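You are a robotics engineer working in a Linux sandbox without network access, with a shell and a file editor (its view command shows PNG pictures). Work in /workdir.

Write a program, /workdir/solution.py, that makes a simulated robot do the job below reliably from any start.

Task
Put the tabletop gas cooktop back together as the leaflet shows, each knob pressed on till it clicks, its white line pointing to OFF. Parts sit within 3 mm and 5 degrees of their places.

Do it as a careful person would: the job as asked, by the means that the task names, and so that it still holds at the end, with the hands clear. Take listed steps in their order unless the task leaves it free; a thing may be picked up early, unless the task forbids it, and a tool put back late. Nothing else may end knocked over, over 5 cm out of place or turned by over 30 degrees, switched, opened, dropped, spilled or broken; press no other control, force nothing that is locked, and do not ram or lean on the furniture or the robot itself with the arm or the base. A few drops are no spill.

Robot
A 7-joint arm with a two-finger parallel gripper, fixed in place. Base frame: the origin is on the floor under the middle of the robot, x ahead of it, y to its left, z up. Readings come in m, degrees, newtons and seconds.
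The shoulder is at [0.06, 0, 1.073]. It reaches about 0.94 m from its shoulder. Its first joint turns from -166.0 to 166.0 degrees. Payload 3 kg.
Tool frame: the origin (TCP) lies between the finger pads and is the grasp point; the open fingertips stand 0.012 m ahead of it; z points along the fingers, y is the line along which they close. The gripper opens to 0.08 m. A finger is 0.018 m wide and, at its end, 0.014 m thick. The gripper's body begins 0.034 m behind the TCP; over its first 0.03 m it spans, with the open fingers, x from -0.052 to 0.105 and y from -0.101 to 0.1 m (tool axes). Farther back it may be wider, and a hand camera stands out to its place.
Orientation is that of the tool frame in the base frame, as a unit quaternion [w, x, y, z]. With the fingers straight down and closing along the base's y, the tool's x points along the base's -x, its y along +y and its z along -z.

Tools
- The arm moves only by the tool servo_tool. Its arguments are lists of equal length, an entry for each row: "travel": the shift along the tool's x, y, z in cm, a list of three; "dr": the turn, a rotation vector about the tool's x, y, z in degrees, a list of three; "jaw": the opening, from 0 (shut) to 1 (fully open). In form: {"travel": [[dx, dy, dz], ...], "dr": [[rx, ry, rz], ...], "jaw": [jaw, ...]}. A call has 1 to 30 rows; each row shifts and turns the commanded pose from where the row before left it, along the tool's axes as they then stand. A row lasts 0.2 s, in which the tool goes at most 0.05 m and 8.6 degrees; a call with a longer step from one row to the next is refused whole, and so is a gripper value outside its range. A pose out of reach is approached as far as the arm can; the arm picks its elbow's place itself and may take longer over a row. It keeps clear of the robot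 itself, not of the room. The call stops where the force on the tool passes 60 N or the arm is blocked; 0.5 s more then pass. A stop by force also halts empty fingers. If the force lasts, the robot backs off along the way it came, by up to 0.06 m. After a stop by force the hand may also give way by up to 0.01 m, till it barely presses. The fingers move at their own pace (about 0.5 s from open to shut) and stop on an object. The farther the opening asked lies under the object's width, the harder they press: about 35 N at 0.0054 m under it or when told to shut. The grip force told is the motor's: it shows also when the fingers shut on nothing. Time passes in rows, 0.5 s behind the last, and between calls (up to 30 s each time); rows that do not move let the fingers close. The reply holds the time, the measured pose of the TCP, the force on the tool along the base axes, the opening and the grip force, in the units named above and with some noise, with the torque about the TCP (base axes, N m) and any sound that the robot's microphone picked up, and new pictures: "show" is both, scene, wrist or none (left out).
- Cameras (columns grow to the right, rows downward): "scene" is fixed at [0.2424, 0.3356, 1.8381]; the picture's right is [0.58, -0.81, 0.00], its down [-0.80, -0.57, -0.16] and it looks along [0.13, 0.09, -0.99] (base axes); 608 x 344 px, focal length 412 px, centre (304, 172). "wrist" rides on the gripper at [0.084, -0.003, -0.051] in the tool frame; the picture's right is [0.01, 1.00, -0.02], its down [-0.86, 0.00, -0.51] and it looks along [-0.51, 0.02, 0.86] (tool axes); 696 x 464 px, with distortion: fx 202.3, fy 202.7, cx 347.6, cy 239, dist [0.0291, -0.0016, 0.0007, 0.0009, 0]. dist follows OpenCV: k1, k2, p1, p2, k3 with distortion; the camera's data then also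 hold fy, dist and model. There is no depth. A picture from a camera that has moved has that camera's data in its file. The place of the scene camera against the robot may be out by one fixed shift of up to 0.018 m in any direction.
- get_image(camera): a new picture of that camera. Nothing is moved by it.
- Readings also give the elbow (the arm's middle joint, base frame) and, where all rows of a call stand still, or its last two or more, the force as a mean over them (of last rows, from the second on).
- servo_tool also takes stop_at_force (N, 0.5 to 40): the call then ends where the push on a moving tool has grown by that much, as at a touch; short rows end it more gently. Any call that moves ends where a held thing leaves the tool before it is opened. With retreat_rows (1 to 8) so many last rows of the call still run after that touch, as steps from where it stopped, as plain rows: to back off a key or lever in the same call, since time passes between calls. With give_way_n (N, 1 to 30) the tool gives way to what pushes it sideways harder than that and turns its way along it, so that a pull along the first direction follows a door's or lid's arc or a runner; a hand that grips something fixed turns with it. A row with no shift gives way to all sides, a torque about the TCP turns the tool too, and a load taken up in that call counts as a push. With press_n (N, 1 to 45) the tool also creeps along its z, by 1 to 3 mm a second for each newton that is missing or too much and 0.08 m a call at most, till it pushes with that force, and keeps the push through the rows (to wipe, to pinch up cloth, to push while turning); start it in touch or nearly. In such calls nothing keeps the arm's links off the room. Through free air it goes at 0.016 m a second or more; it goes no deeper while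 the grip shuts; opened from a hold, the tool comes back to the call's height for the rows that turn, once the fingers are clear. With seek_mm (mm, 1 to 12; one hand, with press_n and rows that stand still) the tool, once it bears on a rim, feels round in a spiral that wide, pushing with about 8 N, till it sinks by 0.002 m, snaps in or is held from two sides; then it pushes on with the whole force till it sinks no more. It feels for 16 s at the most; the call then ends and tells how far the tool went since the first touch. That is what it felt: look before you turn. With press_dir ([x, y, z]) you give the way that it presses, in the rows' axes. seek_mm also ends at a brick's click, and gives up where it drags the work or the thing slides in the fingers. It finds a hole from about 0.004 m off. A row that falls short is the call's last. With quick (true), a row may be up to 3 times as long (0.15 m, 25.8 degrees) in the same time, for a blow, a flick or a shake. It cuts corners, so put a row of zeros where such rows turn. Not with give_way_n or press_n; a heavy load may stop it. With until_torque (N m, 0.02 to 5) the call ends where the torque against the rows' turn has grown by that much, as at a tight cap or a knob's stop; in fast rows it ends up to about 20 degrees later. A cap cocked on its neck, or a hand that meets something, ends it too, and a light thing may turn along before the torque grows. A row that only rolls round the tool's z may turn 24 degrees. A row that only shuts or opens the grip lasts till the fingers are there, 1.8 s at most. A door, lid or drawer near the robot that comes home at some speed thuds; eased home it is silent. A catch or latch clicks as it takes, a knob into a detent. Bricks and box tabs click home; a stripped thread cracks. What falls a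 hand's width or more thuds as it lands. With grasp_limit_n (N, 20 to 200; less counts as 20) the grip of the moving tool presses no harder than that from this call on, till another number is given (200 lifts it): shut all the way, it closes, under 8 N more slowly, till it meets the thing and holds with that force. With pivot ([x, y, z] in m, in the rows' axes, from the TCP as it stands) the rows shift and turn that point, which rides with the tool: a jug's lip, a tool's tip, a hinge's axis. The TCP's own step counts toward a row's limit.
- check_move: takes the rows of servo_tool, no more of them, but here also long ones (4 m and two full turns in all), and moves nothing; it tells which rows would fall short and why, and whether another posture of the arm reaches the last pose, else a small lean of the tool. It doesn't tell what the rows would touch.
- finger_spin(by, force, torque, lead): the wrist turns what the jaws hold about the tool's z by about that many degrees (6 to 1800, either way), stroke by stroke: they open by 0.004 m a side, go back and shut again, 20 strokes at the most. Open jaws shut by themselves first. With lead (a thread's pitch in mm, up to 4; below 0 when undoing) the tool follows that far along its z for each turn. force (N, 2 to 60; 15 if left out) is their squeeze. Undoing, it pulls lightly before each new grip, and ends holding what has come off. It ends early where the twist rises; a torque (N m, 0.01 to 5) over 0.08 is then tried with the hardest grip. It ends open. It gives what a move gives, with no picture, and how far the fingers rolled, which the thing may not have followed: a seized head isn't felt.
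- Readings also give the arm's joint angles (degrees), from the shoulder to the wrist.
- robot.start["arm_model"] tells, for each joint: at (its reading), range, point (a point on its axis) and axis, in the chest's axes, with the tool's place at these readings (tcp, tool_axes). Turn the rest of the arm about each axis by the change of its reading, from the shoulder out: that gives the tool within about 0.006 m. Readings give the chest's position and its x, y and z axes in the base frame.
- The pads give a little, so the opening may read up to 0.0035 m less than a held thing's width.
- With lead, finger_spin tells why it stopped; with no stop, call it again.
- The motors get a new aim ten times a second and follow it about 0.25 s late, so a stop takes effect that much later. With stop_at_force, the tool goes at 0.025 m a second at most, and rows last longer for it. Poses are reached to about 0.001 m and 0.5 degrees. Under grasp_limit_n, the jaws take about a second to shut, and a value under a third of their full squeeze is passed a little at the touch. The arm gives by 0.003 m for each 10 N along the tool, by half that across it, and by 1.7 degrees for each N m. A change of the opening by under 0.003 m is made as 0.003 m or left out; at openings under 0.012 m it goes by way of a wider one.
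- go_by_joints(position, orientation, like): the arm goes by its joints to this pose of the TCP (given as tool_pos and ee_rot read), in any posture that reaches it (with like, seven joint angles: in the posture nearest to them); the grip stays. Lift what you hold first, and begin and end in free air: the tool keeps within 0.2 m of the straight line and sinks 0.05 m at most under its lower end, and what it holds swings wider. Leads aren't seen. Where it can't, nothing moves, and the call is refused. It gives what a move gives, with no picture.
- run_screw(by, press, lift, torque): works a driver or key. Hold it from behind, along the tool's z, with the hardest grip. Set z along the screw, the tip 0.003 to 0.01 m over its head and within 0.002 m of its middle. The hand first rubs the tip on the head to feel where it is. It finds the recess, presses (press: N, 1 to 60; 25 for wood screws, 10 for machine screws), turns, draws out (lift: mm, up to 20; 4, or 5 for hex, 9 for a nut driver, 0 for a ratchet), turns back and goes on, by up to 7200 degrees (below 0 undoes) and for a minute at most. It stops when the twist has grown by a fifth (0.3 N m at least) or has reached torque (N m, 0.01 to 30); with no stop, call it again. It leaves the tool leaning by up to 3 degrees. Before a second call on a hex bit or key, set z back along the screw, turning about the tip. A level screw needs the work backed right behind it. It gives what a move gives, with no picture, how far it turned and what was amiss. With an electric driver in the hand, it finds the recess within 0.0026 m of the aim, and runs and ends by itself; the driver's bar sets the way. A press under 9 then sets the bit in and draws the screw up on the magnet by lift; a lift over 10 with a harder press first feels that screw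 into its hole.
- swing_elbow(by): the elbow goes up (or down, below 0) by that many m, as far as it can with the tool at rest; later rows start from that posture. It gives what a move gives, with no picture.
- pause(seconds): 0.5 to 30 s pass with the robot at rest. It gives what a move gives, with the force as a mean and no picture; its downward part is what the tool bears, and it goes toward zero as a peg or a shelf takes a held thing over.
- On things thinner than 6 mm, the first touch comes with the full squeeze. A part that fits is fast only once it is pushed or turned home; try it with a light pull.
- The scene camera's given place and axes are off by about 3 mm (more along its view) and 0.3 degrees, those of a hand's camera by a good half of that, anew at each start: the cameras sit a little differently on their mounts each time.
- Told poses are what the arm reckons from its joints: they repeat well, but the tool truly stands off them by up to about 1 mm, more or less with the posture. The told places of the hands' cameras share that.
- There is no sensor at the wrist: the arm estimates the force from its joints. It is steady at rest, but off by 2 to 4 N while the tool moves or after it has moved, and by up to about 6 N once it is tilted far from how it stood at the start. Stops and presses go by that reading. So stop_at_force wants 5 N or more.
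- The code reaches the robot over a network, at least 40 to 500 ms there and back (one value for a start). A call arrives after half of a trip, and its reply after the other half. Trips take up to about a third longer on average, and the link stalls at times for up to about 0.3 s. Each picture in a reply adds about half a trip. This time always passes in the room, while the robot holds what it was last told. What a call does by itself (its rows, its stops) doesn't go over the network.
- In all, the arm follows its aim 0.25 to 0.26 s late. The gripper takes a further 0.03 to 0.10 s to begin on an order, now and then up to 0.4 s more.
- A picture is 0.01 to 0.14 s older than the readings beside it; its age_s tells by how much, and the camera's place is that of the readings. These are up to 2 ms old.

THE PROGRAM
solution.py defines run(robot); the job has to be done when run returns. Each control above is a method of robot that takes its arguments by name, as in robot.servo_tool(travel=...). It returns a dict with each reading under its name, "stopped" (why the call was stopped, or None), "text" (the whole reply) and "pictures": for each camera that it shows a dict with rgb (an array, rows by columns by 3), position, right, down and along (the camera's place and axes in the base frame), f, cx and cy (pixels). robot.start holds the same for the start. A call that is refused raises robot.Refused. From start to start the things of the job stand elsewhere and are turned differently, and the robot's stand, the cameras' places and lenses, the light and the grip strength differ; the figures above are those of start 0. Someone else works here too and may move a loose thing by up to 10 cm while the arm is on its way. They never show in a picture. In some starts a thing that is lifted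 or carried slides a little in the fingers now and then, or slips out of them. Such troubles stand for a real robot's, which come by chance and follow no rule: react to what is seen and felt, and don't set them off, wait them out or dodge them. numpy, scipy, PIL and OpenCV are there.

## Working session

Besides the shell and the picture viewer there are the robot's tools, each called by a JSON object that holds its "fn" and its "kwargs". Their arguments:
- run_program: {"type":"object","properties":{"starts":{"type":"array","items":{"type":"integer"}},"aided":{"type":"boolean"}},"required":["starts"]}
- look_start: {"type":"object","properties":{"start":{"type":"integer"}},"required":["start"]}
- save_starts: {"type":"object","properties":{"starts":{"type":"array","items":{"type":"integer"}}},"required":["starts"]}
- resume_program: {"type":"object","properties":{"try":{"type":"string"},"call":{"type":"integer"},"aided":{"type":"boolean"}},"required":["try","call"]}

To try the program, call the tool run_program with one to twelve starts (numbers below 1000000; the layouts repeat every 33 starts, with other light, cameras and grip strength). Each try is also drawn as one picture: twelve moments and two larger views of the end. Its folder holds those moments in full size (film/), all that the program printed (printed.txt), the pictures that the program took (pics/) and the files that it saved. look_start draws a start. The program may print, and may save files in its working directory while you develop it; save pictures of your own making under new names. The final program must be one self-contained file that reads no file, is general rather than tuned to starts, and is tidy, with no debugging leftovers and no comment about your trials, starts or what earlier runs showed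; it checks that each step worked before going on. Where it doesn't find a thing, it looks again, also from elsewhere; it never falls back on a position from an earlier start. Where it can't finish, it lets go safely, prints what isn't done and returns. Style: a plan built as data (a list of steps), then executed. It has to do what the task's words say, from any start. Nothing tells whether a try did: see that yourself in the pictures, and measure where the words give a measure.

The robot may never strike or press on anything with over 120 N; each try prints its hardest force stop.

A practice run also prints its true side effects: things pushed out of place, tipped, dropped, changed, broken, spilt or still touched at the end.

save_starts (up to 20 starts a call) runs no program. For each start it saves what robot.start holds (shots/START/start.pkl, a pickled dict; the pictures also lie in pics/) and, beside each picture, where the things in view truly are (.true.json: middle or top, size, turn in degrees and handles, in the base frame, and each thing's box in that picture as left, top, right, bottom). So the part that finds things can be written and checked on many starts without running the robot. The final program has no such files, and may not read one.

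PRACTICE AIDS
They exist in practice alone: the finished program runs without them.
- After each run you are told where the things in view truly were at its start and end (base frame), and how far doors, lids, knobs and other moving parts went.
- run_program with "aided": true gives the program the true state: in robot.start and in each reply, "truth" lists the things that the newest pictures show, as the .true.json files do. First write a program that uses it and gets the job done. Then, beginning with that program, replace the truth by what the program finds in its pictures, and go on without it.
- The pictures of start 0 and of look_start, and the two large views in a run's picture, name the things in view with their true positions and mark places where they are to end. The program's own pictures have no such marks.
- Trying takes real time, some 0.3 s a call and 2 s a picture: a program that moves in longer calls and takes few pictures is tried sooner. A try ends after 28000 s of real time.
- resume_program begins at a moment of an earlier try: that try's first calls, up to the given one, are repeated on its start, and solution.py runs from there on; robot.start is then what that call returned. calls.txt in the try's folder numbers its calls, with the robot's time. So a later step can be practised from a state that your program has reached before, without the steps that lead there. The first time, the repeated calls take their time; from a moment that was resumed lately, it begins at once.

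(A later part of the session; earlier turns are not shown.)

```bash
cd /workdir && cat src/d_arm.py && sed -n 1,330p src/e_job.py
```

```text
# ---------------------------------------------------------------------------- the arm

FINGERS_DOWN = np.diag([-1.0, 1.0, -1.0, 1.0])
OPEN = 80.0
FINGERTIPS = 12.0               # ahead of the TCP


class Trouble(Exception):
    """A step went wrong in a way that a new attempt may mend."""


def hand_frame(place, heading, pitch=0.0):
    """A tool pose: fingers down, tipped by `pitch` toward `heading`, the camera behind them."""
    return frame(place, heading, (0, -pitch, 0)) @ FINGERS_DOWN


@functools.lru_cache(maxsize=32)
def hand_points(opening):
    """Points on the faces of the hand, in the tool frame."""
    found = []
    for number, (low, high) in enumerate(hand_boxes(opening)):
        spacing = 4 if number < 6 else 8
        points = grid(*[np.linspace(a, b, int((b - a) / spacing) + 2) for a, b in zip(low, high)])
        found.append(points[(np.isclose(points, high) | np.isclose(points, low) & (True, True, False)).any(1)])
    return np.vstack(found)


class Arm:
    """Moves the robot and keeps its latest readings."""
    TWISTS = (-105.0, 200.0)    # headings of the hand, from the way out, that the last joint allows

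    def __init__(self, robot):
        self.robot, self.reading, self.opening = robot, robot.start, OPEN
        model = robot.start["arm_model"]
        joints = np.array(model["point"]) * 1000
        self.shoulder = joints[0] + np.array(robot.start["chest position"]) * 1000
        self.span = np.linalg.norm(joints[3] - joints[0]) + np.linalg.norm(joints[4] - joints[3])
        wrist = (np.array(model["tcp"]) * 1000 - joints[4]) @ np.array(model["tool_axes"]).T
        self.wrist_length, self.wrist_offset = wrist[2], np.hypot(*wrist[:2])
        self.camera = inverse(self.pose) @ View(robot.start["pictures"]["wrist"]).told
        self.correction = np.eye(4)
        self.aim = self.pose        # the commanded pose
        self.clicks = 0             # how many have been heard

    @property
    def pose(self):
        w, x, y, z = self.reading["ee_rot"]
        pose = frame(np.array(self.reading["tool_pos"]) * 1000)
        pose[:3, :3] = Rotation.from_quat([x, y, z, w]).as_matrix()
        return pose

    @property
    def width(self):
        return self.reading["width"] * 1000

    @property
    def push(self):
        """The force with which the tool bears down."""
        return self.reading["contact_force"][2]

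    def look(self):
        picture = self.robot.get_image(camera="wrist")["pictures"]["wrist"]
        view = View(picture, None, self.width, self.correction)
        view.tool = view.told @ inverse(self.camera)
        return view

    def azimuth(self, place):
        return bearing(place - self.shoulder)

    def attitude(self, pose):
        """The heading of the hand, and its tilt as a level rotation vector."""
        level = (pose @ FINGERS_DOWN)[:3, :3]
        tilt = unit(np.cross(UP, level[:, 2])) * lean(level)
        return bearing(rotation(-tilt) @ level[:, 0]), tilt

    def twist(self, pose):
        return wrap(self.attitude(pose)[0] - self.azimuth(pose[:3, 3]), -132)

    def slack(self, pose):
        """How far from stretched the arm is at a pose."""
        offset = pose[:3, 3] - self.wrist_length * pose[:3, 2] - self.shoulder
        axial = offset @ pose[:3, 2]
        return self.span - np.hypot(axial, np.sqrt(offset @ offset - axial ** 2) - self.wrist_offset)

    def reaches(self, pose, slack=3.0):
        return self.slack(pose) > slack and self.TWISTS[0] < self.twist(pose) < self.TWISTS[1]

    def path(self, start, goal, stride):
        """Poses along a straight line, with the hand turning the way that its last joint can."""
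        (first, tilt), (last, goal_tilt) = self.attitude(start), self.attitude(goal)
        turn = wrap(last - first)
        if abs(turn) > 25:
            turn = (self.twist(goal) - self.twist(start)
                    + self.azimuth(goal[:3, 3]) - self.azimuth(start[:3, 3]))
        count = int(max(gap(start, goal) / stride, np.hypot(turn, np.linalg.norm(goal_tilt - tilt)) / 7.5)) + 1
        return [frame(start[:3, 3] + (goal - start)[:3, 3] * k, tilt=tilt + (goal_tilt - tilt) * k)
                @ hand_frame((0, 0, 0), first + turn * k) for k in np.arange(1, count + 1) / count]

    def servo(self, poses, **options):
        """Leads the commanded pose through poses, a row each, and tells why that was stopped."""
        for first in range(0, len(poses), 30):
            chain = [self.aim] + poses[first:first + 30]
            rows = [inverse(a) @ b for a, b in zip(chain, chain[1:])]
            self.reading = self.robot.servo_tool(
                travel=[(row[:3, 3] / 10).tolist() for row in rows],
                dr=[rotation_vector(row).tolist() for row in rows],
                jaw=[self.opening / OPEN] * len(rows), **options)
            self.clicks += bool(re.search(r"heard:.*(snap|click)", self.reading["text"]))
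            if self.reading["stopped"]:
                self.aim = self.pose
                return self.reading["stopped"]
            self.aim = self.pose if "out of reach" in self.reading["text"] else chain[-1]
        return None

    def move(self, goal, stride=40.0, **options):
        return self.servo(self.path(self.aim, goal, stride), **options)

    def go(self, goal, stride=40.0, **options):
        """Moves through free air to a pose."""
        for _ in range(3):
            stopped = self.move(goal, stride, **options)
            if stopped:
                raise Trouble(f"the arm was stopped: {stopped}")
            if gap(self.pose, goal) < 2.2 and angle_between(self.pose, goal) < 1.2:
                self.trim(0.25)
                return
            self.trim(1)
        if gap(self.pose, goal) > 5 or angle_between(self.pose, goal) > 4:
            raise Trouble("the arm didn't get to its aim")

    def trim(self, share):
        """Makes later moves allow for a share of what the tool now stands off its aim."""
        error = inverse(self.aim) @ self.pose
        self.aim = self.aim @ frame(error[:3, 3] * share, tilt=rotation_vector(error) * share)

    def feel(self, goal, force=7.0):
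        """Creeps toward a pose, and tells whether it met something on the way."""
        return bool(self.move(goal, 1.5, stop_at_force=force))

    def set_opening(self, opening):
        self.opening = min(opening, OPEN)
        self.servo([self.aim])


# ---------------------------------------------------------------------------- grasps

@dataclass
class Grasp:
    tool: np.ndarray        # the tool in the part's frame
    width: float            # of the part between the fingers
    cost: float
    fits: bool = True       # whether the part can be fitted in this grasp, or only set down

    @property
    def opening(self):
        return min(self.width + 13, OPEN)


def grasps(shape):
    """Ways to take an upright part."""
    found = []

    def add(place, tips, heading, width, cost=0.0, fitting_pitch=45):
        """Grasps that close at a place, with the fingers' lowest corners at the height `tips`."""
        for pitch in (0, 10, -10, 20, -20, 30, -30, 40, -40, 48, -48):
            angle = np.radians(pitch)
            tcp = place + UP * (tips + FINGERTIPS * np.cos(angle) + 9 * abs(np.sin(angle)))
            tcp = tcp - direction(heading) * 3 * np.sin(angle)
            found.append(Grasp(hand_frame(tcp, heading, pitch), width, cost + (pitch / 20) ** 2 + abs(pitch) / 20,
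                               abs(pitch) <= fitting_pitch))

    middle = np.zeros(3)
    if shape.kind == "bowl":
        for angle, side in itertools.product(range(0, 360, 15), (90, -90)):
            add(direction(angle) * (shape.radius - 1.5), 5.5, angle + side, 3, fitting_pitch=30)
    elif shape.kind in ("head", "cap"):
        for heading in range(0, 360, 15):
            add(middle, 6.5, heading, 2 * shape.radius, fitting_pitch=20)
    elif shape.kind == "support":
        for angle, back in itertools.product((45, 135, 225, 315), (180, 0)):
            add(direction(angle) * (0.7 * shape.radius - 15), 40, angle + back, 7)
            add(direction(angle) * (shape.radius - 10), 38, angle + back, 7, cost=3)
    else:
        for heading in (90, 270):
            add(middle, 12.5, heading, 13, fitting_pitch=10)
            for end in (-10, 10):
                add(direction(90) * end, 12.5, heading, 13, cost=3, fitting_pitch=-1)
            add(middle, 10, heading - 90, 32, cost=1, fitting_pitch=-1)
        for heading in range(0, 360, 15):
            add(middle, 1.5, heading, 34, cost=3, fitting_pitch=-1)
    return found


# ---------------------------------------------------------------------------- the plan

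@dataclass
class Step:
    name: str
    shape: Shape
    seat: tuple             # of the part's foot, in the cooktop's frame
    entry: float            # the height over the seat at which the part begins to engage
    on: Shape = None        # the part that it has to be centred on
    clicks: bool = False


PLAN = [
    Step("large drip bowl", LARGE_BOWL, (*LARGE_BURNER, 0), 16),
    Step("small drip bowl", SMALL_BOWL, (*SMALL_BURNER, 0), 16),
    Step("large burner head", LARGE_HEAD, (*LARGE_BURNER, 7), 9),
    Step("small burner head", SMALL_HEAD, (*SMALL_BURNER, 7), 9),
    Step("large burner cap", LARGE_CAP, (*LARGE_BURNER, 21.2), 7, on=LARGE_HEAD),
    Step("small burner cap", SMALL_CAP, (*SMALL_BURNER, 21.2), 7, on=SMALL_HEAD),
    Step("large pan support", LARGE_SUPPORT, (*LARGE_BURNER, 0), 18, on=LARGE_BOWL),
    Step("small pan support", SMALL_SUPPORT, (*SMALL_BURNER, 0), 18, on=SMALL_BOWL),
    Step("left knob", KNOB, (*LEFT_STEM, 2.2), 13, clicks=True),
    Step("right knob", KNOB, (*RIGHT_STEM, 2.2), 13, clicks=True),
]
LAST_LOOK = [step for step in PLAN if step.shape.kind == "support"]     # these lie loosely on top
ATTEMPTS = 12
VANTAGES = [(0, -100, 230, 0), (50, -40, 180, 45), (-50, -40, 180, -45), (0, -170, 170, 0)]   # x, y, z, turn
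PLAY = 0.6                  # how far off the middle of what it goes onto a part may be aimed
SEEN = 0.6                  # the agreement from which a fit is believed


# ---------------------------------------------------------------------------- the job

class Job:
    def __init__(self, robot):
        self.arm = Arm(robot)
        self.cooktop = None
        self.parts = []
        self.vantages = itertools.cycle(VANTAGES)
        self.held = None        # the part in the fingers
        self.in_hand = None     # its pose in the tool frame
        self.as_taken = None    # that pose when the fingers closed
        self.grip = 0.0         # and their opening then

    # ------------------------------------------------------------------ what is where

    def bodies(self, *without):
        """The cooktop and the parts that lie on it or about it, as (shape, pose) pairs."""
        fixed = [(shape, self.cooktop @ pose) for shape, pose in [(HOUSING, frame()), *FITTINGS.members]]
        return fixed + [(p.shape, p.pose) for p in self.parts if p not in without and p is not self.held]

    def relief(self, *without):
        return Relief(self.cooktop, self.bodies(*without))

    def assembly(self):
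        return Assembly(FITTINGS.members + [(p.shape, inverse(self.cooktop) @ p.pose)
                                            for p in self.parts if p.fitted])

    def wanted(self, shape):
        """How many parts of a shape aren't accounted for."""
        return sum(s.shape is shape for s in PLAN) - sum(p.shape is shape for p in self.parts)

    def search(self, sights, half):
        """Takes up the missing parts that show around the centres of (view, centre) pairs."""
        relief, others, found = self.relief(), self.bodies(), []
        for shape in dict.fromkeys(s.shape for s in PLAN if self.wanted(s.shape)):
            spots = [(place, view) for view, centre in sights
                     for place in part_spots(shape, view, self.cooktop, centre, half, 4)]
            for tilted in (False, True):
                if not any(p.shape is shape and p.score > SEEN + 0.1 and self.vacant(p) for p in found):
                    found += [part_at(shape, place, [view], relief, others, tilted) for place, view in spots]
        for part in sorted(found, key=lambda p: -p.score):
            if part.score > SEEN - 0.15 and self.wanted(part.shape) and self.vacant(part):
                self.parts.append(part)

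    def vacant(self, part):
        """Whether no known loose part lies where this one seems to."""
        return all(gap(part.pose, p.pose) > 0.6 * min(part.shape.radius, p.shape.radius) + 8
                   for p in self.parts if not p.fitted)

    # ------------------------------------------------------------------ getting about

    def swept(self):
        """The points of the hand and its load, in the tool frame."""
        points = hand_points(max(self.arm.width, self.arm.opening))
        if self.held:
            points = np.vstack([points, apply(self.in_hand, self.held.shape.cloud[::3])])
        return points

    def travel(self, goal):
        """Goes up as far as needed, across and down to a pose."""
        start, points, relief = self.arm.aim, self.swept(), self.relief()
        middle = self.cooktop @ frame((0, -170, 0))
        front = [frame(middle[:3, 3] - p[:3, 3]) @ p for p in (start, goal)]
        routes = []
        for penalty, stops in ((0, []), (40, front[:1]), (40, front[1:]), (60, front)):
            corners = [shifted(p, UP * (self.cooktop[2, 3] - p[2, 3])) for p in [start, *stops, goal]]
            poses = corners[:1] + [p for a, b in zip(corners, corners[1:]) for p in self.arm.path(a, b, 10)]
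            cloud = np.array([apply(p, points) for p in poses])
            rise = max(14 - relief.headroom(cloud, 8), self.cooktop[2, 3] + 15 - cloud[..., 2].min())
            level = self.cooktop[2, 3] + rise
            corners = [shifted(p, UP * rise) for p in corners]
            corners[0][2, 3], corners[-1][2, 3] = max(level, start[2, 3]), max(level, goal[2, 3])
            if all(self.arm.slack(shifted(p, UP * rise)) > 1 for p in poses):
                routes.append((max(level, min(start[2, 3], goal[2, 3])) + penalty, corners))
                if level <= max(start[2, 3], goal[2, 3]) + 40:
                    break
        if not routes:
            raise Trouble("no clear way leads to the aim")
        for corner in min(routes, key=lambda r: r[0])[1]:
            if gap(corner, self.arm.aim) > 1.5 or angle_between(corner, self.arm.aim) > 1:
                self.arm.go(corner, 30 if self.held else 45)
        if gap(goal, self.arm.aim) > 1.5:
            self.arm.go(goal, 15, stop_at_force=12)

    def within_reach(self, pose):
        """The pose drawn toward the robot as far as it has to be."""
        while self.arm.slack(pose) < 15:
            pose = shifted(pose, -10 * direction(self.arm.azimuth(pose[:3, 3])))
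        return pose

    def viewpoint(self, target, heading, elevation, distance, pitch=0.0):
        eye = target + distance * (UP * np.sin(np.radians(elevation))
                                   - direction(heading) * np.cos(np.radians(elevation)))
        pose = hand_frame((0, 0, 0), heading, pitch)
        return shifted(pose, eye - apply(pose, self.arm.camera[:3, 3]))

    def look_at(self, target, turn=0.0, distance=190.0):
        """A view of a place, from as near and as steep as the arm can manage."""
        relief, points = self.relief(), hand_points(OPEN)
        self.arm.opening = OPEN
        for farther, swing, (elevation, pitch) in itertools.product(
                (1, 1.25, 1.6, 2), (turn, turn / 2), ((65, 0), (52, 0), (45, 10), (38, 20))):
            pose = self.viewpoint(target, self.arm.azimuth(target) + swing, elevation, distance * farther, pitch)
            if self.arm.reaches(pose, 12) and relief.headroom(apply(pose, points), 8) > 15:
                self.travel(pose)
                return self.arm.look()
        raise Trouble("the camera can't be brought to the place")

    # ------------------------------------------------------------------ finding things

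    def find_cooktop(self):
        """Looks for the cooktop with the scene camera, then round about with the hand's."""
        arm = self.arm
        scene = View(arm.robot.get_image(camera="scene")["pictures"]["scene"])
        score, pose = find_cooktop(scene, arm.shoulder + (300, 0, 0), FITTINGS)
        azimuths = [arm.azimuth(pose[:3, 3])] if score > 0.4 else []
        for azimuth in azimuths + [0, 45, 90, 20, -25, -70]:
            arm.go(shifted(arm.pose, UP * max(0.0, arm.shoulder[2] + 40 - arm.pose[2, 3])))
            arm.go(hand_frame(arm.shoulder + direction(azimuth) * 490 + UP * 40, azimuth), 45)
            view = arm.look()
            score, pose = find_cooktop(view, arm.shoulder + direction(azimuth) * 650, FITTINGS)
            if score > 0.55:
                self.cooktop = pose
                return
        raise Trouble("the cooktop isn't to be seen")

    def calibrate(self):
        """Measures the cooktop from all round, and with it how the camera truly sits on the hand."""
        target, back = apply(self.cooktop, (0, -25, 0)), bearing(self.cooktop[:, 1])
        views = []
        for turn, elevation, distance, pitch in ((0, 42, 230, 22), (-70, 68, 220, 0), (70, 68, 220, 0),
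                                                 (165, 92, 200, -28)):
            self.travel(self.within_reach(self.viewpoint(target, back + turn, elevation, distance, pitch)))
            views.append(self.arm.look())
        steps = np.arange(-12, 13, 1.5)
        start = best_starts(FITTINGS, [self.cooktop @ frame((0, 0, z)) for z in (-6, 0, 6)],
                            grid(steps, steps, [0]), views[1], 1.5)[0]
        pose = fit([FITTINGS, HOUSING], start, views, LEVEL, reaches=(7, 6, 5, 4, 3, 2),
                   camera_spread=(2, 2, 3, 0.2, 0.2, 0.2))
        if agreement(FITTINGS, pose, views) < 0.5:
            raise Trouble("the cooktop looks different from near")
        self.cooktop = pose
        pose = shifted(pose, UP * (self.feel_plate() - pose[2, 3]))
        self.cooktop = fit([FITTINGS], pose, views, (20, 20, 0.1, 0.01, 0.01, 10), reaches=(4, 3, 2, 2, 1.5, 1.5),
                           camera_spread=(2, 2, 3, 0.2, 0.2, 0.2))
        self.arm.correction = inverse(views[0].told) @ views[0].camera

    def feel_plate(self):
        """The height of the plate, felt with the fingertips."""
        pose = hand_frame(apply(self.cooktop, (0, -50, FINGERTIPS + 9)), bearing(self.cooktop[:, 1]))
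        self.arm.opening = 14
        self.travel(pose)
        if not self.arm.feel(shifted(pose, -UP * 19), 6):
            raise Trouble("the plate isn't felt where it is seen")
        return self.arm.pose[2, 3] - FINGERTIPS

    def survey(self):
        """Looks over the worktop for all loose parts, each time from other places."""
        aside, ahead, height, turn = next(self.vantages)
        back, sights = bearing(self.cooktop[:, 1]), []
        on_the_left = apply(inverse(self.cooktop), self.arm.pose[:3, 3])[0] < 0
        self.arm.opening = OPEN
        for x in (-330, 0, 330) if on_the_left else (330, 0, -330):
            pose = hand_frame(apply(self.cooktop, (x + aside, ahead, height)), back + turn)
            self.travel(self.within_reach(pose))
            sights.append((self.arm.look(), apply(self.cooktop, (x * 1.15, -20, 0))))
        self.parts = [p for p in self.parts if p.fitted]
        self.search(sights, (210, 250))

    def refresh(self, view):
        """Checks the loose parts that a view should show, and looks nearby for those that have gone."""
        for part in [p for p in self.parts if not p.fitted and p is not self.held]:
            others = self.bodies(part)
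            if gap(part.pose, view.camera) > 330 or trace(part.shape, part.pose, view, others).share < 0.7:
                continue
            again = refine(part.shape, part.pose, [view], self.relief(part), others)
            if again.score > SEEN - 0.15:
                continue
            self.parts.remove(part)
            self.search([(view, part.pose[:3, 3])], (130, 130))

    def measure(self, part, views):
        """Updates a loose part's pose from views of it, and tells whether they bear it out."""
        relief, others = self.relief(part), self.bodies(part)
        best = refine(part.shape, part.pose, views, relief, others)
        place = apply(part.pose, part.shape.middle)
        for tilted in (False, True):
            if best.score < 0.8:
                best = max(best, part_at(part.shape, place, views, relief, others, tilted), key=lambda p: p.score)
        if best.score > SEEN:
            if not part.shape.period:
                best.pose = best.pose @ frame(yaw=bearing((inverse(best.pose) @ part.pose)[:, 0]))
            part.pose, part.score = best.pose, best.score
        return best.score > SEEN

    def locate(self, step):
        """A loose part for a step, seen from near, and the views of it."""
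        def nearest():
            return min((p for p in self.parts if p.shape is step.shape and not p.fitted),
                       key=lambda p: gap(p.pose, self.cooktop @ frame(step.seat)), default=None)

        if not nearest():
            self.survey()
        for _ in range(3):
            part = nearest()
            if not part:
                break
            views = [self.look_at(part.pose[:3, 3], distance=150 + part.shape.radius)]
            if self.measure(part, views):
                self.refresh(views[0])
                if lean(part.pose) > 3:
                    views.append(self.look_at(part.pose[:3, 3], 60, 150 + part.shape.radius))
                    if not self.measure(part, views):
                        continue
                return part, views
            self.parts.remove(part)
            self.search([(views[0], part.pose[:3, 3])], (130, 130))
        raise Trouble("it isn't where it was seen")

    # ------------------------------------------------------------------ choosing a grasp

    def strain(self, tool, points, relief):
        """What speaks against a pose of the hand; infinite where it can't be taken."""
        if not self.arm.reaches(tool):
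            return np.inf
        room = relief.room(apply(tool, points))
        return ({8: 0, 5: 0.7, 3: 3, 1: 10, 0: np.inf}[room] + abs(self.arm.twist(tool)) / 120
                + (max(0.0, 25 - self.arm.slack(tool)) / 10) ** 2)

    def seats(self, step):
        """The poses in which a step's part is in its place."""
        return [self.cooktop @ frame(step.seat, yaw) for yaw in range(0, 360, step.shape.period or 15)]

    def rests(self, part):
        """Poses at a free place on the board, near the arm, where a part can be set down."""
        relief, reach = self.relief(part), part.shape.radius + 22
        disc = grid(np.arange(-reach, reach, 5), np.arange(-reach, reach, 5), [BOARD_LEVEL + 1])
        disc = disc[np.hypot(disc[:, 0], disc[:, 1]) < reach]
        spots = grid(np.arange(-400, 401, 20), np.arange(-180, 100, 10), [0])
        spots = spots[(np.abs(spots[:, :2] - BOARD_MIDDLE) < BOARD - part.shape.radius - 5).all(1)]
        free = [apply(self.cooktop, s + UP * BOARD_LEVEL) for s in spots
                if relief.headroom(apply(self.cooktop, disc + s)) > 0]
        free.sort(key=lambda s: np.linalg.norm(s - self.arm.shoulder) + 0.3 * np.linalg.norm(s - part.pose[:3, 3]))
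        back = bearing(self.cooktop[:, 0])
        return [frame(s, back + yaw) for s in free[:12:4] for yaw in range(0, 360, 30)]

    def best_goal(self, goals, in_hand, opening, relief):
        """The easiest of a part's goal poses for the way it is held, and its strain."""
        points, best = hand_points(opening), (np.inf, None)
```

```bash
cd /workdir && sed -n 331,650p src/e_job.py; cat dev/harness.py
```

```text
        tools = [(goal, goal @ inverse(in_hand)) for goal in goals]
        for goal, tool in sorted(tools, key=lambda g: abs(self.arm.twist(g[1]))):
            if abs(self.arm.twist(tool)) / 120 < best[0]:
                best = min(best, (self.strain(tool, points, relief), goal), key=lambda b: b[0])
        return best

    def choose_grasp(self, step, part):
        """The easiest grasp in which the part can be fitted or, failing that, set down nearer."""
        relief, options = self.relief(part), []
        for grasp in grasps(part.shape):
            tool = part.pose @ grasp.tool
            if self.arm.reaches(tool):
                points = hand_points(grasp.opening)
                cost = grasp.cost + self.strain(tool, points, relief)
                if cost < np.inf and not part.shape.holds(apply(grasp.tool, points)).any():
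                    options.append((cost, grasp))
        best, seats, rests = (np.inf, None, False), self.seats(step), None
        for cost, grasp in sorted(options, key=lambda o: o[0]):
            if grasp.fits and cost < best[0]:
                strain = self.best_goal(seats, inverse(grasp.tool), grasp.opening, relief)[0]
                best = min(best, (cost + strain, grasp, True), key=lambda b: b[0])
        for cost, grasp in sorted(options, key=lambda o: o[0]):
            if cost + 8 < best[0]:
                rests = rests or self.rests(part)
                strain = self.best_goal(rests, inverse(grasp.tool), grasp.opening, relief)[0]
                best = min(best, (cost + 8 + strain, grasp, False), key=lambda b: b[0])
        if best[1] is None:
            raise Trouble("the hand can't get at it")
        return best[1:]

    # ------------------------------------------------------------------ picking up

    def pick(self, part, grasp, views):
        """Takes a part, after a last look from just above it."""
        arm, planned = self.arm, part.pose
        arm.opening = grasp.opening
        self.travel(shifted(part.pose @ grasp.tool, UP * 28))
        view = arm.look()
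        if not self.measure(part, views + [view]) or gap(part.pose, planned) > 6:
            raise Trouble("it has been moved")
        self.refresh(view)
        tool = part.pose @ grasp.tool
        if not self.relief(part).room(apply(tool, hand_points(grasp.opening))):
            raise Trouble("something has come in the way")
        arm.go(shifted(tool, UP * 22), 15, stop_at_force=12)
        if arm.move(tool, 3, stop_at_force=9) and gap(arm.pose, tool) > 2.5:
            raise Trouble("the fingers met something on the way down")
        arm.set_opening(0)
        if abs(arm.width - grasp.width + 0.5) > 2.5:
            arm.set_opening(grasp.opening)
            raise Trouble("the fingers didn't close on it")
        self.held, self.grip = part, arm.width
        self.in_hand = self.as_taken = inverse(arm.pose) @ part.pose
        arm.go(shifted(arm.aim, UP * 25), 8)
        self.check_hold()

    def check_hold(self):
        """Measures how the part sits in the fingers now, and gives the view."""
        view, shape, others = self.arm.look(), self.held.shape, self.bodies()
        tool = view.tool
        expected = tool @ self.in_hand
        unturned = turned(expected, rotation_vector(tool @ self.as_taken @ inverse(expected)), tool[:3, 3])
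        doubt = 0.03 if shape.kind in ("bowl", "support") else 0.15     # only their weight turns them

        def fitted(start, spread, handicap):
            pose = fit([shape], start, [view], spread, others, tool[:3, :3], tool[:3, 3])
            return agreement(shape, pose, [view], others) - handicap, pose

        fits = [fitted(unturned, (4, 1, 4, 0.4, 0.4, 0.4), 0), fitted(expected, (6, 1, 6, 4, 10, 4), doubt)]
        shifts = grid(np.arange(-14, 15, 1.5), [0], np.arange(-8, 15, 1.5)) @ tool[:3, :3].T
        if max(f[0] for f in fits) < 0.75:
            fits += [fitted(start, (4, 1, 4, 0.4, 0.4, 0.4), 0.03)
                     for start in best_starts(shape, [unturned], shifts, view, 1.5, others)]
        if max(f[0] for f in fits) < 0.75:
            turns = [turned(unturned, tool[:3, 1] * a, tool[:3, 3]) for a in range(-42, 43, 6)]
            fits += [fitted(start, (6, 1, 6, 4, 10, 4), 2 * doubt)
                     for start in best_starts(shape, turns, shifts, view, 1.5, others)]
        score, pose = max(fits, key=lambda f: f[0])
        if score > SEEN - 0.2:
            self.in_hand = inverse(tool) @ pose
        return view

    # ------------------------------------------------------------------ putting down

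    def tool_over(self, goal, height):
        """The pose of the tool at which the held part is at a height over a goal."""
        return shifted(goal, UP * height) @ inverse(self.in_hand)

    def miss(self, goal):
        """How far the held part is beside, and how far over, a goal."""
        error = (self.arm.pose @ self.in_hand - goal)[:3, 3]
        return np.hypot(*error[:2]), error[2]

    def release(self):
        """Lets go and rises. A part that clings to a finger is taken back down and rocked off."""
        arm, low = self.arm, self.arm.aim
        self.held.pose = arm.pose @ self.in_hand
        for clung in (False, True, True):
            if clung:
                arm.feel(low)
            arm.set_opening(self.grip + 7)
            if clung:
                points, relief = hand_points(arm.opening), self.relief()
                rocked = [low @ frame(tilt=(0, angle, 0)) for angle in (15, -15, -8, 8)]
                arm.feel(min(rocked, key=lambda pose: self.strain(pose, points, relief) > 12), 14)
                arm.move(low, 2)
            arm.go(shifted(low, UP * 35), 10)
            arm.set_opening(0)
            if not self.still_held():
                self.held = None
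                return
        raise Trouble("it clings to a finger")

    def still_held(self):
        return self.arm.width > max(self.grip - 5, 1.5)

    def set_down(self):
        """Puts the held part on a free place of the board, or else back where it was."""
        goal = self.best_goal(self.rests(self.held), self.in_hand, self.grip + 7, self.relief())[1]
        goal = self.held.pose if goal is None else goal
        self.travel(self.tool_over(goal, 25))
        self.check_hold()
        self.arm.go(self.tool_over(goal, 8), 10, stop_at_force=12)
        self.arm.feel(self.tool_over(goal, -5))
        self.release()

    def under(self, step):
        return [p for p in self.parts if p.fitted and p.shape is step.on]

    def aim(self, step, seat, view):
        """The seat, moved toward where a view shows the thing that the part goes into or round."""
        under = self.under(step)
        others = [(p.shape, view.tool @ self.in_hand if p is self.held else p.pose)
                  for p in self.parts if p not in under] + [(HOUSING, self.cooktop)]
        shape, pose = (step.on, under[0].pose) if under else (FITTINGS, self.cooktop)
        seen = fit([shape], pose, [view], (1, 1, 0.01, 0.01, 0.01, 0.01), others, reaches=(4, 3, 2, 1.5))
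        off = (apply(seen, (0, 0, 0) if under else step.seat) - seat[:3, 3]) * (1, 1, 0)
        return shifted(seat, unit(off) * max(0.0, np.linalg.norm(off) - PLAY))

    def place(self, step):
        """Brings the held part over its seat, lowers it in and lets go."""
        arm = self.arm
        seat = goal = self.best_goal(self.seats(step), self.in_hand, self.grip + 7, self.relief())[1]
        if seat is None:
            raise Trouble("it can't be fitted as it is held")
        self.travel(self.tool_over(goal, step.entry + 22))
        self.check_hold()
        for _ in range(4):
            arm.go(self.tool_over(goal, step.entry + 5), 8, stop_at_force=12)
            goal = self.aim(step, seat, self.check_hold())
            if self.miss(goal)[0] < 2.5:
                arm.go(self.tool_over(goal, step.entry + 2), 4, stop_at_force=12)
                if self.press_home(goal) if step.clicks else self.lower(goal):
                    self.held.placings += 1
                    self.release()
                    return
        raise Trouble("it doesn't go into its seat")

    def lower(self, goal):
        """Lowers the held part till it all but rests, centres it, and tells whether it went in."""
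        for _ in range(5):
            self.arm.feel(self.tool_over(goal, 0.5))
            beside, over = self.miss(goal)
            if over > 3 or beside < 0.5:
                break
            self.arm.trim(0.6)
        return over <= 3

    def press_home(self, goal):
        """Puts the held knob on its stem and presses, a little harder each time, till it clicks."""
        arm, clicks, free = self.arm, self.arm.clicks, self.arm.push
        arm.feel(self.tool_over(goal, 0))
        if self.miss(goal)[1] > 5:
            arm.servo([arm.aim] * 3, press_n=10, seek_mm=3)
            arm.trim(1)
        while self.miss(goal)[1] < 5 and arm.clicks == clicks and arm.push - free < 50 and gap(arm.aim, arm.pose) < 40:
            if arm.move(shifted(arm.aim, -UP * (3 if arm.push - free < 38 else 1.5)), 1.6):
                break
        arm.move(shifted(arm.aim, UP * (arm.pose - arm.aim)[2, 3]), 5)
        return arm.clicks > clicks or self.miss(goal)[1] < 5 and arm.feel(shifted(arm.aim, UP * 8), 6)

    def follow_cooktop(self, views):
        """Notes it where views show that the cooktop has been shifted, with all that is on it."""
        shapes = [self.assembly(), HOUSING]
        others = [(p.shape, p.pose) for p in self.parts if not p.fitted]

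        def score(pose):
            return np.mean([agreement(shape, pose, views, others) for shape in shapes])

        starts, before = [self.cooktop], score(self.cooktop)
        if before < 0.3:
            found = find_cooktop(views[-1], self.cooktop[:3, 3], shapes[0], self.cooktop[2:3, 3])[1]
            starts.append(shifted(found, UP * (self.cooktop - found)[2, 3]))
        pose = max((fit(shapes, start, views, (5, 5, 0.01, 0.01, 0.01, 2), others, reaches=(8, 6, 4, 3, 2, 1.5))
                    for start in starts), key=score)
        if score(pose) > max(before + 0.15, 0.5):
            for part in self.parts:
                if part.fitted:
                    part.pose = pose @ inverse(self.cooktop) @ part.pose
            self.cooktop = pose

    def sits(self, step, part, views):
        """Whether views show a part in its place; if so, its pose is noted."""
        shape, others = part.shape, self.bodies(part)
        seat = min(self.seats(step), key=lambda s: angle_between(s, part.pose))
        flat = fit([shape], seat, views, (2, 2, 0.01, 0.01, 0.01, 3), others, reaches=(4, 3, 2, 1.5))
        free = fit([shape], flat, views, LYING, others)
        score, free_score = (agreement(shape, pose, views, others) for pose in (flat, free))
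        if lean(free) < 3 and gap(free, flat) < 2.5:
            score = max(score, free_score)
        off_centre = any(np.hypot(*(flat - p.pose)[:2, 3]) > 1.1 for p in self.under(step))
        turned_round = shape is KNOB and stripe_contrast(flat, views) < stripe_contrast(flat @ frame(yaw=180), views)
        if (score < max(SEEN - 0.1, free_score - 0.12) or angle_between(flat, seat) > 4 or turned_round
                or gap(flat, seat) > (2.1 if off_centre and part.placings < 3 else 3.2)):
            return False
        part.pose, part.score = flat, score
        return True

    def confirm(self, step, part):
        """Looks whether a part sits in its place, from other sides if in doubt."""
        views, part.fitted = [], None
        for turn in (0, 60, -60):
            views.append(self.look_at(apply(self.cooktop, step.seat), turn, 140 + part.shape.radius))
            self.follow_cooktop(views)
            if self.sits(step, part, views):
                part.fitted = step
                return
        if not step.clicks:
            raise Trouble("it doesn't sit in its place")
        part.fitted = step      # pulling it off again could lift the cooktop
        print(f"{step.name}: it has clicked, but isn't seen to sit right")

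    # ------------------------------------------------------------------ the steps

    def prepare(self):
        self.find_cooktop()
        self.calibrate()
        self.survey()

    def install(self, step):
        """Takes a part and fits it, setting it down on the way where it needs a better grasp."""
        for _ in range(3):
            if self.held:
                self.set_down()
                self.follow_cooktop([self.look_at(apply(self.cooktop, step.seat))])
            part, views = self.locate(step)
            grasp, fits = self.choose_grasp(step, part)
            self.pick(part, grasp, views)
            if fits:
                self.place(step)
                self.confirm(step, part)
                return
        raise Trouble("no grasp lets it be fitted")

    def ensure(self, step):
        """Does a step or, where it has been done, looks whether it still holds."""
        part = next((p for p in self.parts if p.fitted is step), None)
        if part:
            self.confirm(step, part)
        else:
            self.install(step)

    def recover(self):
        """Frees the hand after trouble, and notes where a part that has slipped out went."""
        arm = self.arm
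        if gap(arm.aim, arm.pose) > 2.5:
            arm.move(arm.pose, 5)
        if self.held:
            arm.set_opening(0)
            if not self.still_held():
                part, self.held = self.held, None
                part.pose = self.relief(part).rested(part.shape, arm.pose @ self.in_hand)
        if self.cooktop is not None and arm.pose[2, 3] < self.cooktop[2, 3] + 80:
            arm.move(shifted(arm.pose, UP * 30), 8, stop_at_force=15)

    def attempt(self, name, action, *arguments):
        """Does something, anew after each trouble, and tells whether it worked."""
        for number in range(ATTEMPTS):
            try:
                if number:
                    self.recover()
                action(*arguments)
                return True
            except (Trouble, self.arm.robot.Refused) as trouble:
                print(f"{name}: {trouble}")
        return False

    def open_steps(self):
        return [step for step in PLAN if not any(p.fitted is step for p in self.parts)]

    def withdraw(self):
        """Puts down what is still held and takes the hand clear."""
        arm = self.arm
        if self.held:
            try:
                self.set_down()
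            except Trouble:
                arm.move(shifted(arm.pose, -UP * 200), 5, stop_at_force=8)
                arm.set_opening(self.grip + 14)
                self.held = None
        if self.cooktop is not None:
            self.travel(self.within_reach(hand_frame(apply(self.cooktop, (0, -200, 230)),
                                                     bearing(self.cooktop[:, 1]))))


def run(robot):
    job = Job(robot)
    if job.attempt("finding the cooktop", job.prepare):
        for step in PLAN + LAST_LOOK:
            if not job.attempt(step.name, job.ensure, step):
                break
    job.attempt("withdrawing", job.withdraw)
    for step in job.open_steps():
        print(f"not done: {step.name}")


# ======================= development harness =======================
import pickle as _pk, time as _tm, traceback as _tb
import builtins as _bi
_OUT=[]
_DROP=0
def print(*a,**k):
    line=' '.join(str(x) for x in a); _OUT.append(line if line[:1]==' ' or line[:3] in('FIN','END') else f'>> [{len(_R.log)}] '+line)
    if line.startswith(('FINAL','END')): _bi.print(line[:170])
np.set_printoptions(precision=1, suppress=True, linewidth=170)
_SKIP=('t','tool_pos','ee_rot','contact_force','ft_torque','width','finger_force','joint angles','elbow','chest position','chest axes','taken','mean force','stops so far')
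class _Rec:
    def __init__(s, robot):
        s.r=robot; s.start=robot.start; s.Refused=robot.Refused; s.log=[]; s.truth=robot.start.get('truth'); s.t=0; s.known={}; s.job=None; s.fmax=0; s.busy=False; s.dropped=[]; s.rng=np.random.default_rng()
        s.note(s.truth)
    def note(s,truth):
        for t in truth or []:
            c=np.array(t['centre'])*1000; key=t['name']
            if key=='cooktop knob':
                continue
            old=s.known.get(key); s.known[key]=t
            held=s.job and s.job.held and _name(s.job.held.shape)==key
            if held: t['held']=True
            if old is not None and not held and not old.get('held') and (np.linalg.norm(np.array(old['centre'])*1000-c)>3 or abs(old['tilt']-t['tilt'])>3):
                print(f'      [{len(s.log)}] !!MOVED',key,old['centre'],old['tilt'],'->',t['centre'],t['tilt'])
    def __getattr__(s, name):
        def call(**kw):
            import sys
            if _DROP and name=='servo_tool' and s.job and s.job.held and not s.busy and kw['jaw'][0]==0 and 'stop_at_force' not in kw:
                f=sys._getframe(1); st=[]
                while f: st.append(f.f_code.co_name); f=f.f_back
                key=id(s.job.held); n=len(kw['jaw'])
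                if 'travel' in st and 'place' in st and n>3 and s.dropped.count(s.job.held.shape)<(2 if s.job.held.shape is KNOB else 1):
                    s.dropped.append(s.job.held.shape)
                    if s.rng.random()<_DROP:
                        s.busy=True; k=int(s.rng.integers(0,n)); m=min(n,k+2)
                        call(travel=kw['travel'][:m],dr=kw['dr'][:m],jaw=[0]*k+[min(1,(s.job.grip+14)/80)]*(m-k))
                        out=dict(call(travel=[[0,0,0]]*3,dr=[[0,0,0]]*3,jaw=[0]*3)); s.busy=False
                        T=[t for t in s.truth or [] if t['name']==_name(s.job.held.shape)]
                        print(f'      [{len(s.log)}] !!DROP',_name(s.job.held.shape),f'{k}/{n}',[(str(apply(inverse(s.job.cooktop),np.array(t['centre'])*1000).round()),t['tilt']) for t in T])
                        out['stopped']='injected drop'; return out
            out=getattr(s.r,name)(**kw); s.log.append((name,kw,{k:v for k,v in out.items() if k!='pictures'}))
            if out.get('truth'): s.truth=out['truth']; s.note(s.truth)
            s.t=out.get('t',s.t)
            if 'contact_force' in out: s.fmax=max(s.fmax,np.linalg.norm(out['contact_force']))
            extra=[l[:170] for l in out['text'].split('\n') if l.split(':')[0] not in _SKIP and not l.startswith('joints allow') and 'as much as was asked' not in l]
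            if extra: print(f'      [{len(s.log)}] ##',name,{k:v for k,v in kw.items() if k not in('travel','dr','jaw')},extra,out.get('contact_force'),out.get('width'))
            return out
        return call
def _name(shape):
    return 'cooktop knob' if shape is KNOB else next(s.name for s in PLAN if s.shape is shape)
def _err(shape,pose):
    T=[t for t in (_R.truth or []) if t['name']==_name(shape)]
    if not T: return ''
    c=apply(pose,shape.middle); t=min(T,key=lambda t:np.linalg.norm(np.array(t['centre'])*1000-c))
    per=shape.period or 1e-9
    return f"ERR {c-np.array(t['centre'])*1000} tilt {lean(pose):.1f}/{t['tilt']}"+(f" dyaw {(bearing(pose[:,0])-t['yaw']+per/2)%per-per/2:.1f}" if shape.period else '')
def _loc(job,pose):
    l=inverse(job.cooktop)@pose; return f"at {l[:3,3]} yaw {bearing(l[:,0]):.0f} lean {lean(l):.1f}"
def _wrap(name,after):
    f=getattr(Job,name,None)
    if f is None: return
    def g(self,*a,**k):
        _R.job=self
        t=_tm.process_time(); before=None if self.in_hand is None else self.in_hand.copy()
        out=f(self,*a,**k)
        print(f'  [{len(_R.log)} t={_R.t:.0f} cpu={_tm.process_time()-t:.1f}] {name}',after(self,a,out,before)); return out
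    setattr(Job,name,g)
def _hold(j,a,o,b):
    d=j.in_hand@inverse(b); sl=' !!SLIDE' if np.linalg.norm(apply(j.in_hand,j.held.shape.middle)-apply(b,j.held.shape.middle))>2.2 or np.linalg.norm(rotation_vector(d))>3 else ''
    return f"w={j.arm.width:.1f} score {agreement(j.held.shape,o.tool@j.in_hand,[o],j.bodies()):.2f} d={j.in_hand[:3,3]-b[:3,3]} r={rotation_vector(d)} {_err(j.held.shape,o.tool@j.in_hand)} {_loc(j,o.tool@j.in_hand)}{sl}"
def _truez():
    t=_R.known.get('cooktop board'); return '' if t is None else f"true z {t['foot_top_z'][1]*1000+50:.0f}"
_wrap('find_cooktop',lambda j,a,o,b:f"{j.cooktop[:3,3]} {bearing(j.cooktop[:,0]):.2f}")
_wrap('feel_plate',lambda j,a,o,b:f"{o:.1f} seen {j.cooktop[2,3]:.1f} {_truez()}")
_wrap('calibrate',lambda j,a,o,b:setattr(_R,'ct0',j.cooktop) or f"{j.cooktop[:3,3]} {bearing(j.cooktop[:,0]):.2f} cam {j.arm.correction[:3,3]} {rotation_vector(j.arm.correction)*10}/10deg")
_wrap('survey',lambda j,a,o,b:''.join(f"\n      {_name(p.shape)} {p.score:.2f} {_loc(j,p.pose)} {_err(p.shape,p.pose)}" for p in j.parts if not p.fitted))
_wrap('measure',lambda j,a,o,b:f"{_name(a[0].shape)} {o} {a[0].score:.2f} {_loc(j,a[0].pose)} {_err(a[0].shape,a[0].pose)}")
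_wrap('choose_grasp',lambda j,a,o,b:f"w={o[0].width:.0f} cost {o[0].cost:.1f} fits={o[1]} at {o[0].tool[:3,3]} twist {j.arm.twist(a[1].pose@o[0].tool):.0f} tilt {lean(a[1].pose@o[0].tool@FINGERS_DOWN):.0f} slack {j.arm.slack(a[1].pose@o[0].tool):.0f}")
def _fc(j,a,o,b):
    sh=[j.assembly(),HOUSING]; oth=[(p.shape,p.pose) for p in j.parts if not p.fitted]
    pose=fit(sh,j.cooktop,a[0],(5,5,.01,.01,.01,2),oth,reaches=(8,6,4,3,2,1.5)); l=inverse(_R.ct0)@pose
    s=' '.join(f"{agreement(s,p,a[0],oth):.2f}" for p in(_R.ct0,pose) for s in sh)+f" seen {l[:2,3]} yaw {bearing(l[:,0]):.2f}"+(' !!FOLLOWED' if j.cooktop is not _R.ct0 else '')
    _R.ct0=j.cooktop; return s
_wrap('follow_cooktop',_fc)
_wrap('aim',lambda j,a,o,b:f"goal {(inverse(j.cooktop)@o)[:2,3]-a[0].seat[:2]} off {(j.arm.pose@j.in_hand-o)[:3,3]} twist {j.arm.twist(j.arm.pose):.0f} slack {j.arm.slack(j.arm.pose):.0f}")
_wrap('check_hold',_hold)
_wrap('lower',lambda j,a,o,b:f"{o} "+' '.join(str((np.array(l[2]['tool_pos'])*1000-j.tool_over(a[0],0)[:3,3])) for l in _R.log[-6:] if l[1].get('stop_at_force')==7))
_wrap('sits',lambda j,a,o,b:f"{a[0].name} {o} {a[1].score:.2f} off {(inverse(j.cooktop)@a[1].pose)[:3,3]-a[0].seat} {_err(a[1].shape,a[1].pose)}")
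_wrap('press_home',lambda j,a,o,b:' '.join(f"{l[2]['tool_pos'][2]*1000-j.cooktop[2,3]:.1f}:{l[2]['contact_force'][2]:.0f}{'*' if 'heard' in l[2]['text'] else ''}" for l in _R.log[-12:] if 'tool_pos' in l[2]))
_CASES=[]
_look=Arm.look
def _look2(self):
    import sys
    v=_look(self); j=_R.job; f=sys._getframe(1); st=[]
    while f: st.append(f.f_code.co_name); f=f.f_back
    if j is not None and j.cooktop is not None:
        _CASES.append(dict(call=len(_R.log),stack=[n for n in st if n not in('g',)][:5],cooktop=j.cooktop,parts=[(_name(p.shape),p.pose,p.fitted and p.fitted.name,p is j.held) for p in j.parts],in_hand=j.in_hand,as_taken=j.as_taken,grip=j.grip,correction=self.correction,camera=self.camera,reading={k:v for k,v in self.reading.items() if k!='pictures'},truth=_R.truth))
    return v
Arm.look=_look2
_rel=Job.release
def _release(self,*a,**k):
    print(f'  [{len(_R.log)}] release',_loc(self,self.arm.pose@self.in_hand),'F',self.arm.reading['contact_force']); return _rel(self,*a,**k)
Job.release=_release
def _final():
    j=_R.job
    if j is None or j.cooktop is None or not _R.truth: return
    pose=hand_frame(apply(j.cooktop,(0,-110,230)),bearing(j.cooktop[:,1]))
    j.arm.move(pose); _R.get_image(camera='wrist'); out=[]; ok=True
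    for s in PLAN:
        want=apply(j.cooktop,s.seat+s.shape.middle); T=[t for t in _R.truth if t['name']==_name(s.shape)]
        if not T: out.append(s.name+' unseen'); ok=False; continue
        t=min(T,key=lambda t:np.linalg.norm(np.array(t['centre'])*1000-want)); e=np.array(t['centre'])*1000-want; per=s.shape.period or 1e-9
        dy=(t['yaw']-bearing(j.cooktop[:,0])+per/2)%per-per/2
        ok&=np.linalg.norm(e)<3 and t['tilt']<5 and abs(dy)<5
        out.append(f"{np.hypot(*e[:2]):.1f}/{e[2]:.0f}"+(f"/t{t['tilt']}" if t['tilt'] else '')+(f"/y{dy:.0f}" if s.shape.period else ''))
    print('FINAL','OK' if ok and j.arm.clicks>=2 else 'BAD',' '.join(out),'clicks',j.arm.clicks)
_run=run
def run(robot):
    global _R
    _R=_Rec(robot)
    try: _run(_R); _final()
    except Exception: print(_tb.format_exc())
    finally:
        if getattr(robot,'replay',0) is not True: _pk.dump(({k:v for k,v in robot.start.items() if k!='pictures'},_R.log),open('log.pkl','wb'))
        if getattr(robot,'replay',0) is not True: _pk.dump(_CASES,open('cases.pkl','wb'))
        print('END cpu',round(_tm.process_time()),'calls',len(_R.log),'t',round(_R.t),'fmax',round(_R.fmax))
        if getattr(robot,'replay',0) is not True: open('trace.txt','w').write('\n'.join(_OUT)+'\n')
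```

```bash
cd /workdir && cat build.sh dev/ed.py dev/s.sh dev/calls.py dev/rl.py dev/cs.py; ls runs | tail -20
```

```text
#!/bin/bash
cd /workdir; cat src/[a-e]_*.py > dev/sol.py
cat dev/sol.py dev/harness.py > dev/solh.py
if [ "$1" = final ]; then cp dev/sol.py solution.py; else sed "s/^_DROP=0/_DROP=${1:-0}/" dev/solh.py > solution.py; fi
def sub(path,old,new):
    path='/workdir/src/'+{'a':'a_geometry','b':'b_vision','c':'c_world','d':'d_arm','e':'e_job'}[path]+'.py' if len(path)==1 else path
    s=open(path).read(); assert s.count(old)==1,(path,old,s.count(old))
    open(path,'w').write(s.replace(old,new))
def between(path,a,b,new):
    path='/workdir/src/'+{'a':'a_geometry','b':'b_vision','c':'c_world','d':'d_arm','e':'e_job'}[path]+'.py' if len(path)==1 else path
    s=open(path).read(); assert s.count(a)==1,(a,s.count(a)); i=s.index(a); j=s.index(b,i+1) if b else len(s)
    open(path,'w').write(s[:i]+new+s[j:])
#!/bin/bash
# short digest of runs: troubles, moves, slides
for d in runs/$1*; do echo "== $d"; grep -E '^>>|!!|##|FINAL|END|Traceback|Error|fits=False' $d/trace.txt | grep -v 'not done' | grep -v "heard: snap'\]" | cut -c1-${2:-170}; done
import sys; sys.path.insert(0,'/workdir/dev')
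from rl import *
np.set_printoptions(precision=1,suppress=True,linewidth=200)
start,log,m=files(sys.argv[1]); a,b=int(sys.argv[2]),int(sys.argv[3])
for i in range(a,b+1):
    n,kw,o=log[i-1]
    if n=='get_image':
        t=[x for x in o.get('truth') or [] if 'tabletop' in x['name']]
        print(i,'pic',t and (t[0]['centre'],t[0]['yaw'])); continue
    print(i,len(kw['travel']),'sum',np.sum(kw['travel'],0)*10,'jaw %.2f'%kw['jaw'][0],kw.get('stop_at_force',''),'->',np.array(o['tool_pos'])*1000,'F',np.array(o['contact_force']),'w %.1f'%(o['width']*1000),(o['stopped'] or '')[:40])
"""load a run's log with its pictures"""
import pickle,glob,json,os,numpy as np,cv2,sys
sys.path.insert(0,'/workdir/dev')
from mont import mont
def rdir(r):
    return r if os.path.isdir(r) else sorted(glob.glob(f'/workdir/runs/{r}*'))[-1]
def pic(f):
    d=json.load(open(f[:-4]+'.json')); d=dict(d); d['rgb']=np.ascontiguousarray(cv2.imread(f)[:,:,::-1]); return d
def files(r):
    r=rdir(r); start,log=pickle.load(open(r+'/log.pkl','rb')); m={}
    for cam in('wrist','scene'):
        fs=sorted(glob.glob(f'{r}/pics/*_{cam}.png'),key=lambda f:int(os.path.basename(f).split('_')[0]))
        m[0,cam]=fs[0] if fs else None
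        idx=[i+1 for i,l in enumerate(log) if l[0]=='get_image' and l[1]['camera']==cam]
        for i,f in zip(idx,fs[1:]): m[i,cam]=f
    return start,log,m
def im(r,n,cam='wrist'):
    m=files(r)[2]; k=max(i for i,c in m if c==cam and i<=n); a=cv2.imread(m[k,cam])[:,:,::-1]
    return a[::-1,::-1] if cam=='wrist' else a
"""recorded looks as cases"""
import sys,pickle,glob,importlib; sys.path.insert(0,'/workdir/dev')
from rl import *
import sol as S
from sol import *
np.set_printoptions(precision=2,suppress=True,linewidth=200)
def shape_of(n): return KNOB if 'knob' in n else next(s.shape for s in PLAN if s.name==n)
def name_of(shape): return 'cooktop knob' if shape is KNOB else next(s.name for s in PLAN if s.shape is shape)
class Fake:
    Refused=RuntimeError
    def __init__(s,f): s.f=f
    def get_image(s,camera): return {'pictures':{'wrist':pic(s.f)}}
def cases(pattern):
    out=[]
    for r in sorted(sum([glob.glob('/workdir/runs/'+p) for p in pattern.split()],[])):
        if not os.path.exists(r+'/cases.pkl'): continue
        m=files(r)[2]; C=pickle.load(open(r+'/cases.pkl','rb'))
        cal=next((c['cooktop'] for c in C if 'survey' in c['stack']),None)
        for c in C: c['run']=os.path.basename(r); c['file']=m[c['call'],'wrist']; c['cal']=cal; out.append(c)
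    return out
def job(c,cal=False):
    j=Job.__new__(Job); a=j.arm=Arm.__new__(Arm)
    a.robot=Fake(c['file']); a.reading=c['reading']; a.camera=c['camera']; a.correction=c['correction']; a.opening=a.width
    j.cooktop=c['cal'] if cal else c['cooktop']; j.parts=[]; j.held=None; j.in_hand=c['in_hand']; j.as_taken=c['as_taken']; j.grip=c['grip']
    for n,pose,fitted,held in c['parts']:
        p=Part(shape_of(n),pose,1,fitted and next(s for s in PLAN if s.name==fitted)); j.parts.append(p)
        if held: j.held=p
    return j
def true_pose(c,shape,near):
    T=[t for t in c['truth'] or [] if t['name']==name_of(shape)]
    if not T: return None,None
    t=min(T,key=lambda t:np.linalg.norm(np.array(t['centre'])*1000-near[:3,3]))
    return frame(np.array(t['centre'])*1000-shape.middle,t['yaw']),t['tilt']
def draw(view,raw,items,others=(),pad=14,size=420):
    P=[]
    for shape,pose,col in items:
        t=trace(shape,pose,view,others); P.append((t.pixels(view,pose)[1],col))
    allp=view.project(apply(items[0][1],items[0][0].edges[:,:3])); lo=allp.min(0)-pad; hi=allp.max(0)+pad; cen=(lo+hi)/2; s=size/(hi-lo).max()
    M=np.array([[s,0,size/2-cen[0]*s],[0,s,size/2-cen[1]*s]])
    im=cv2.warpAffine((255*(raw/255.)**0.7).astype(np.uint8),M,(size,size),flags=cv2.INTER_CUBIC)
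    for px,col in P:
        for p in px: cv2.circle(im,tuple(np.round((p@M[:,:2].T+M[:,2])*16).astype(int)),16,col,-1,cv2.LINE_AA,4)
    return im[::-1,::-1]
010_start11
010_start3
010_start4
010_start5
010_start6
010_start7
010_start9
012_start1
012_start10
012_start11
012_start4
013_start10
014_start10
015_start10
016_start10
017_start10
018_start1
018_start10
018_start39
018_start4
```

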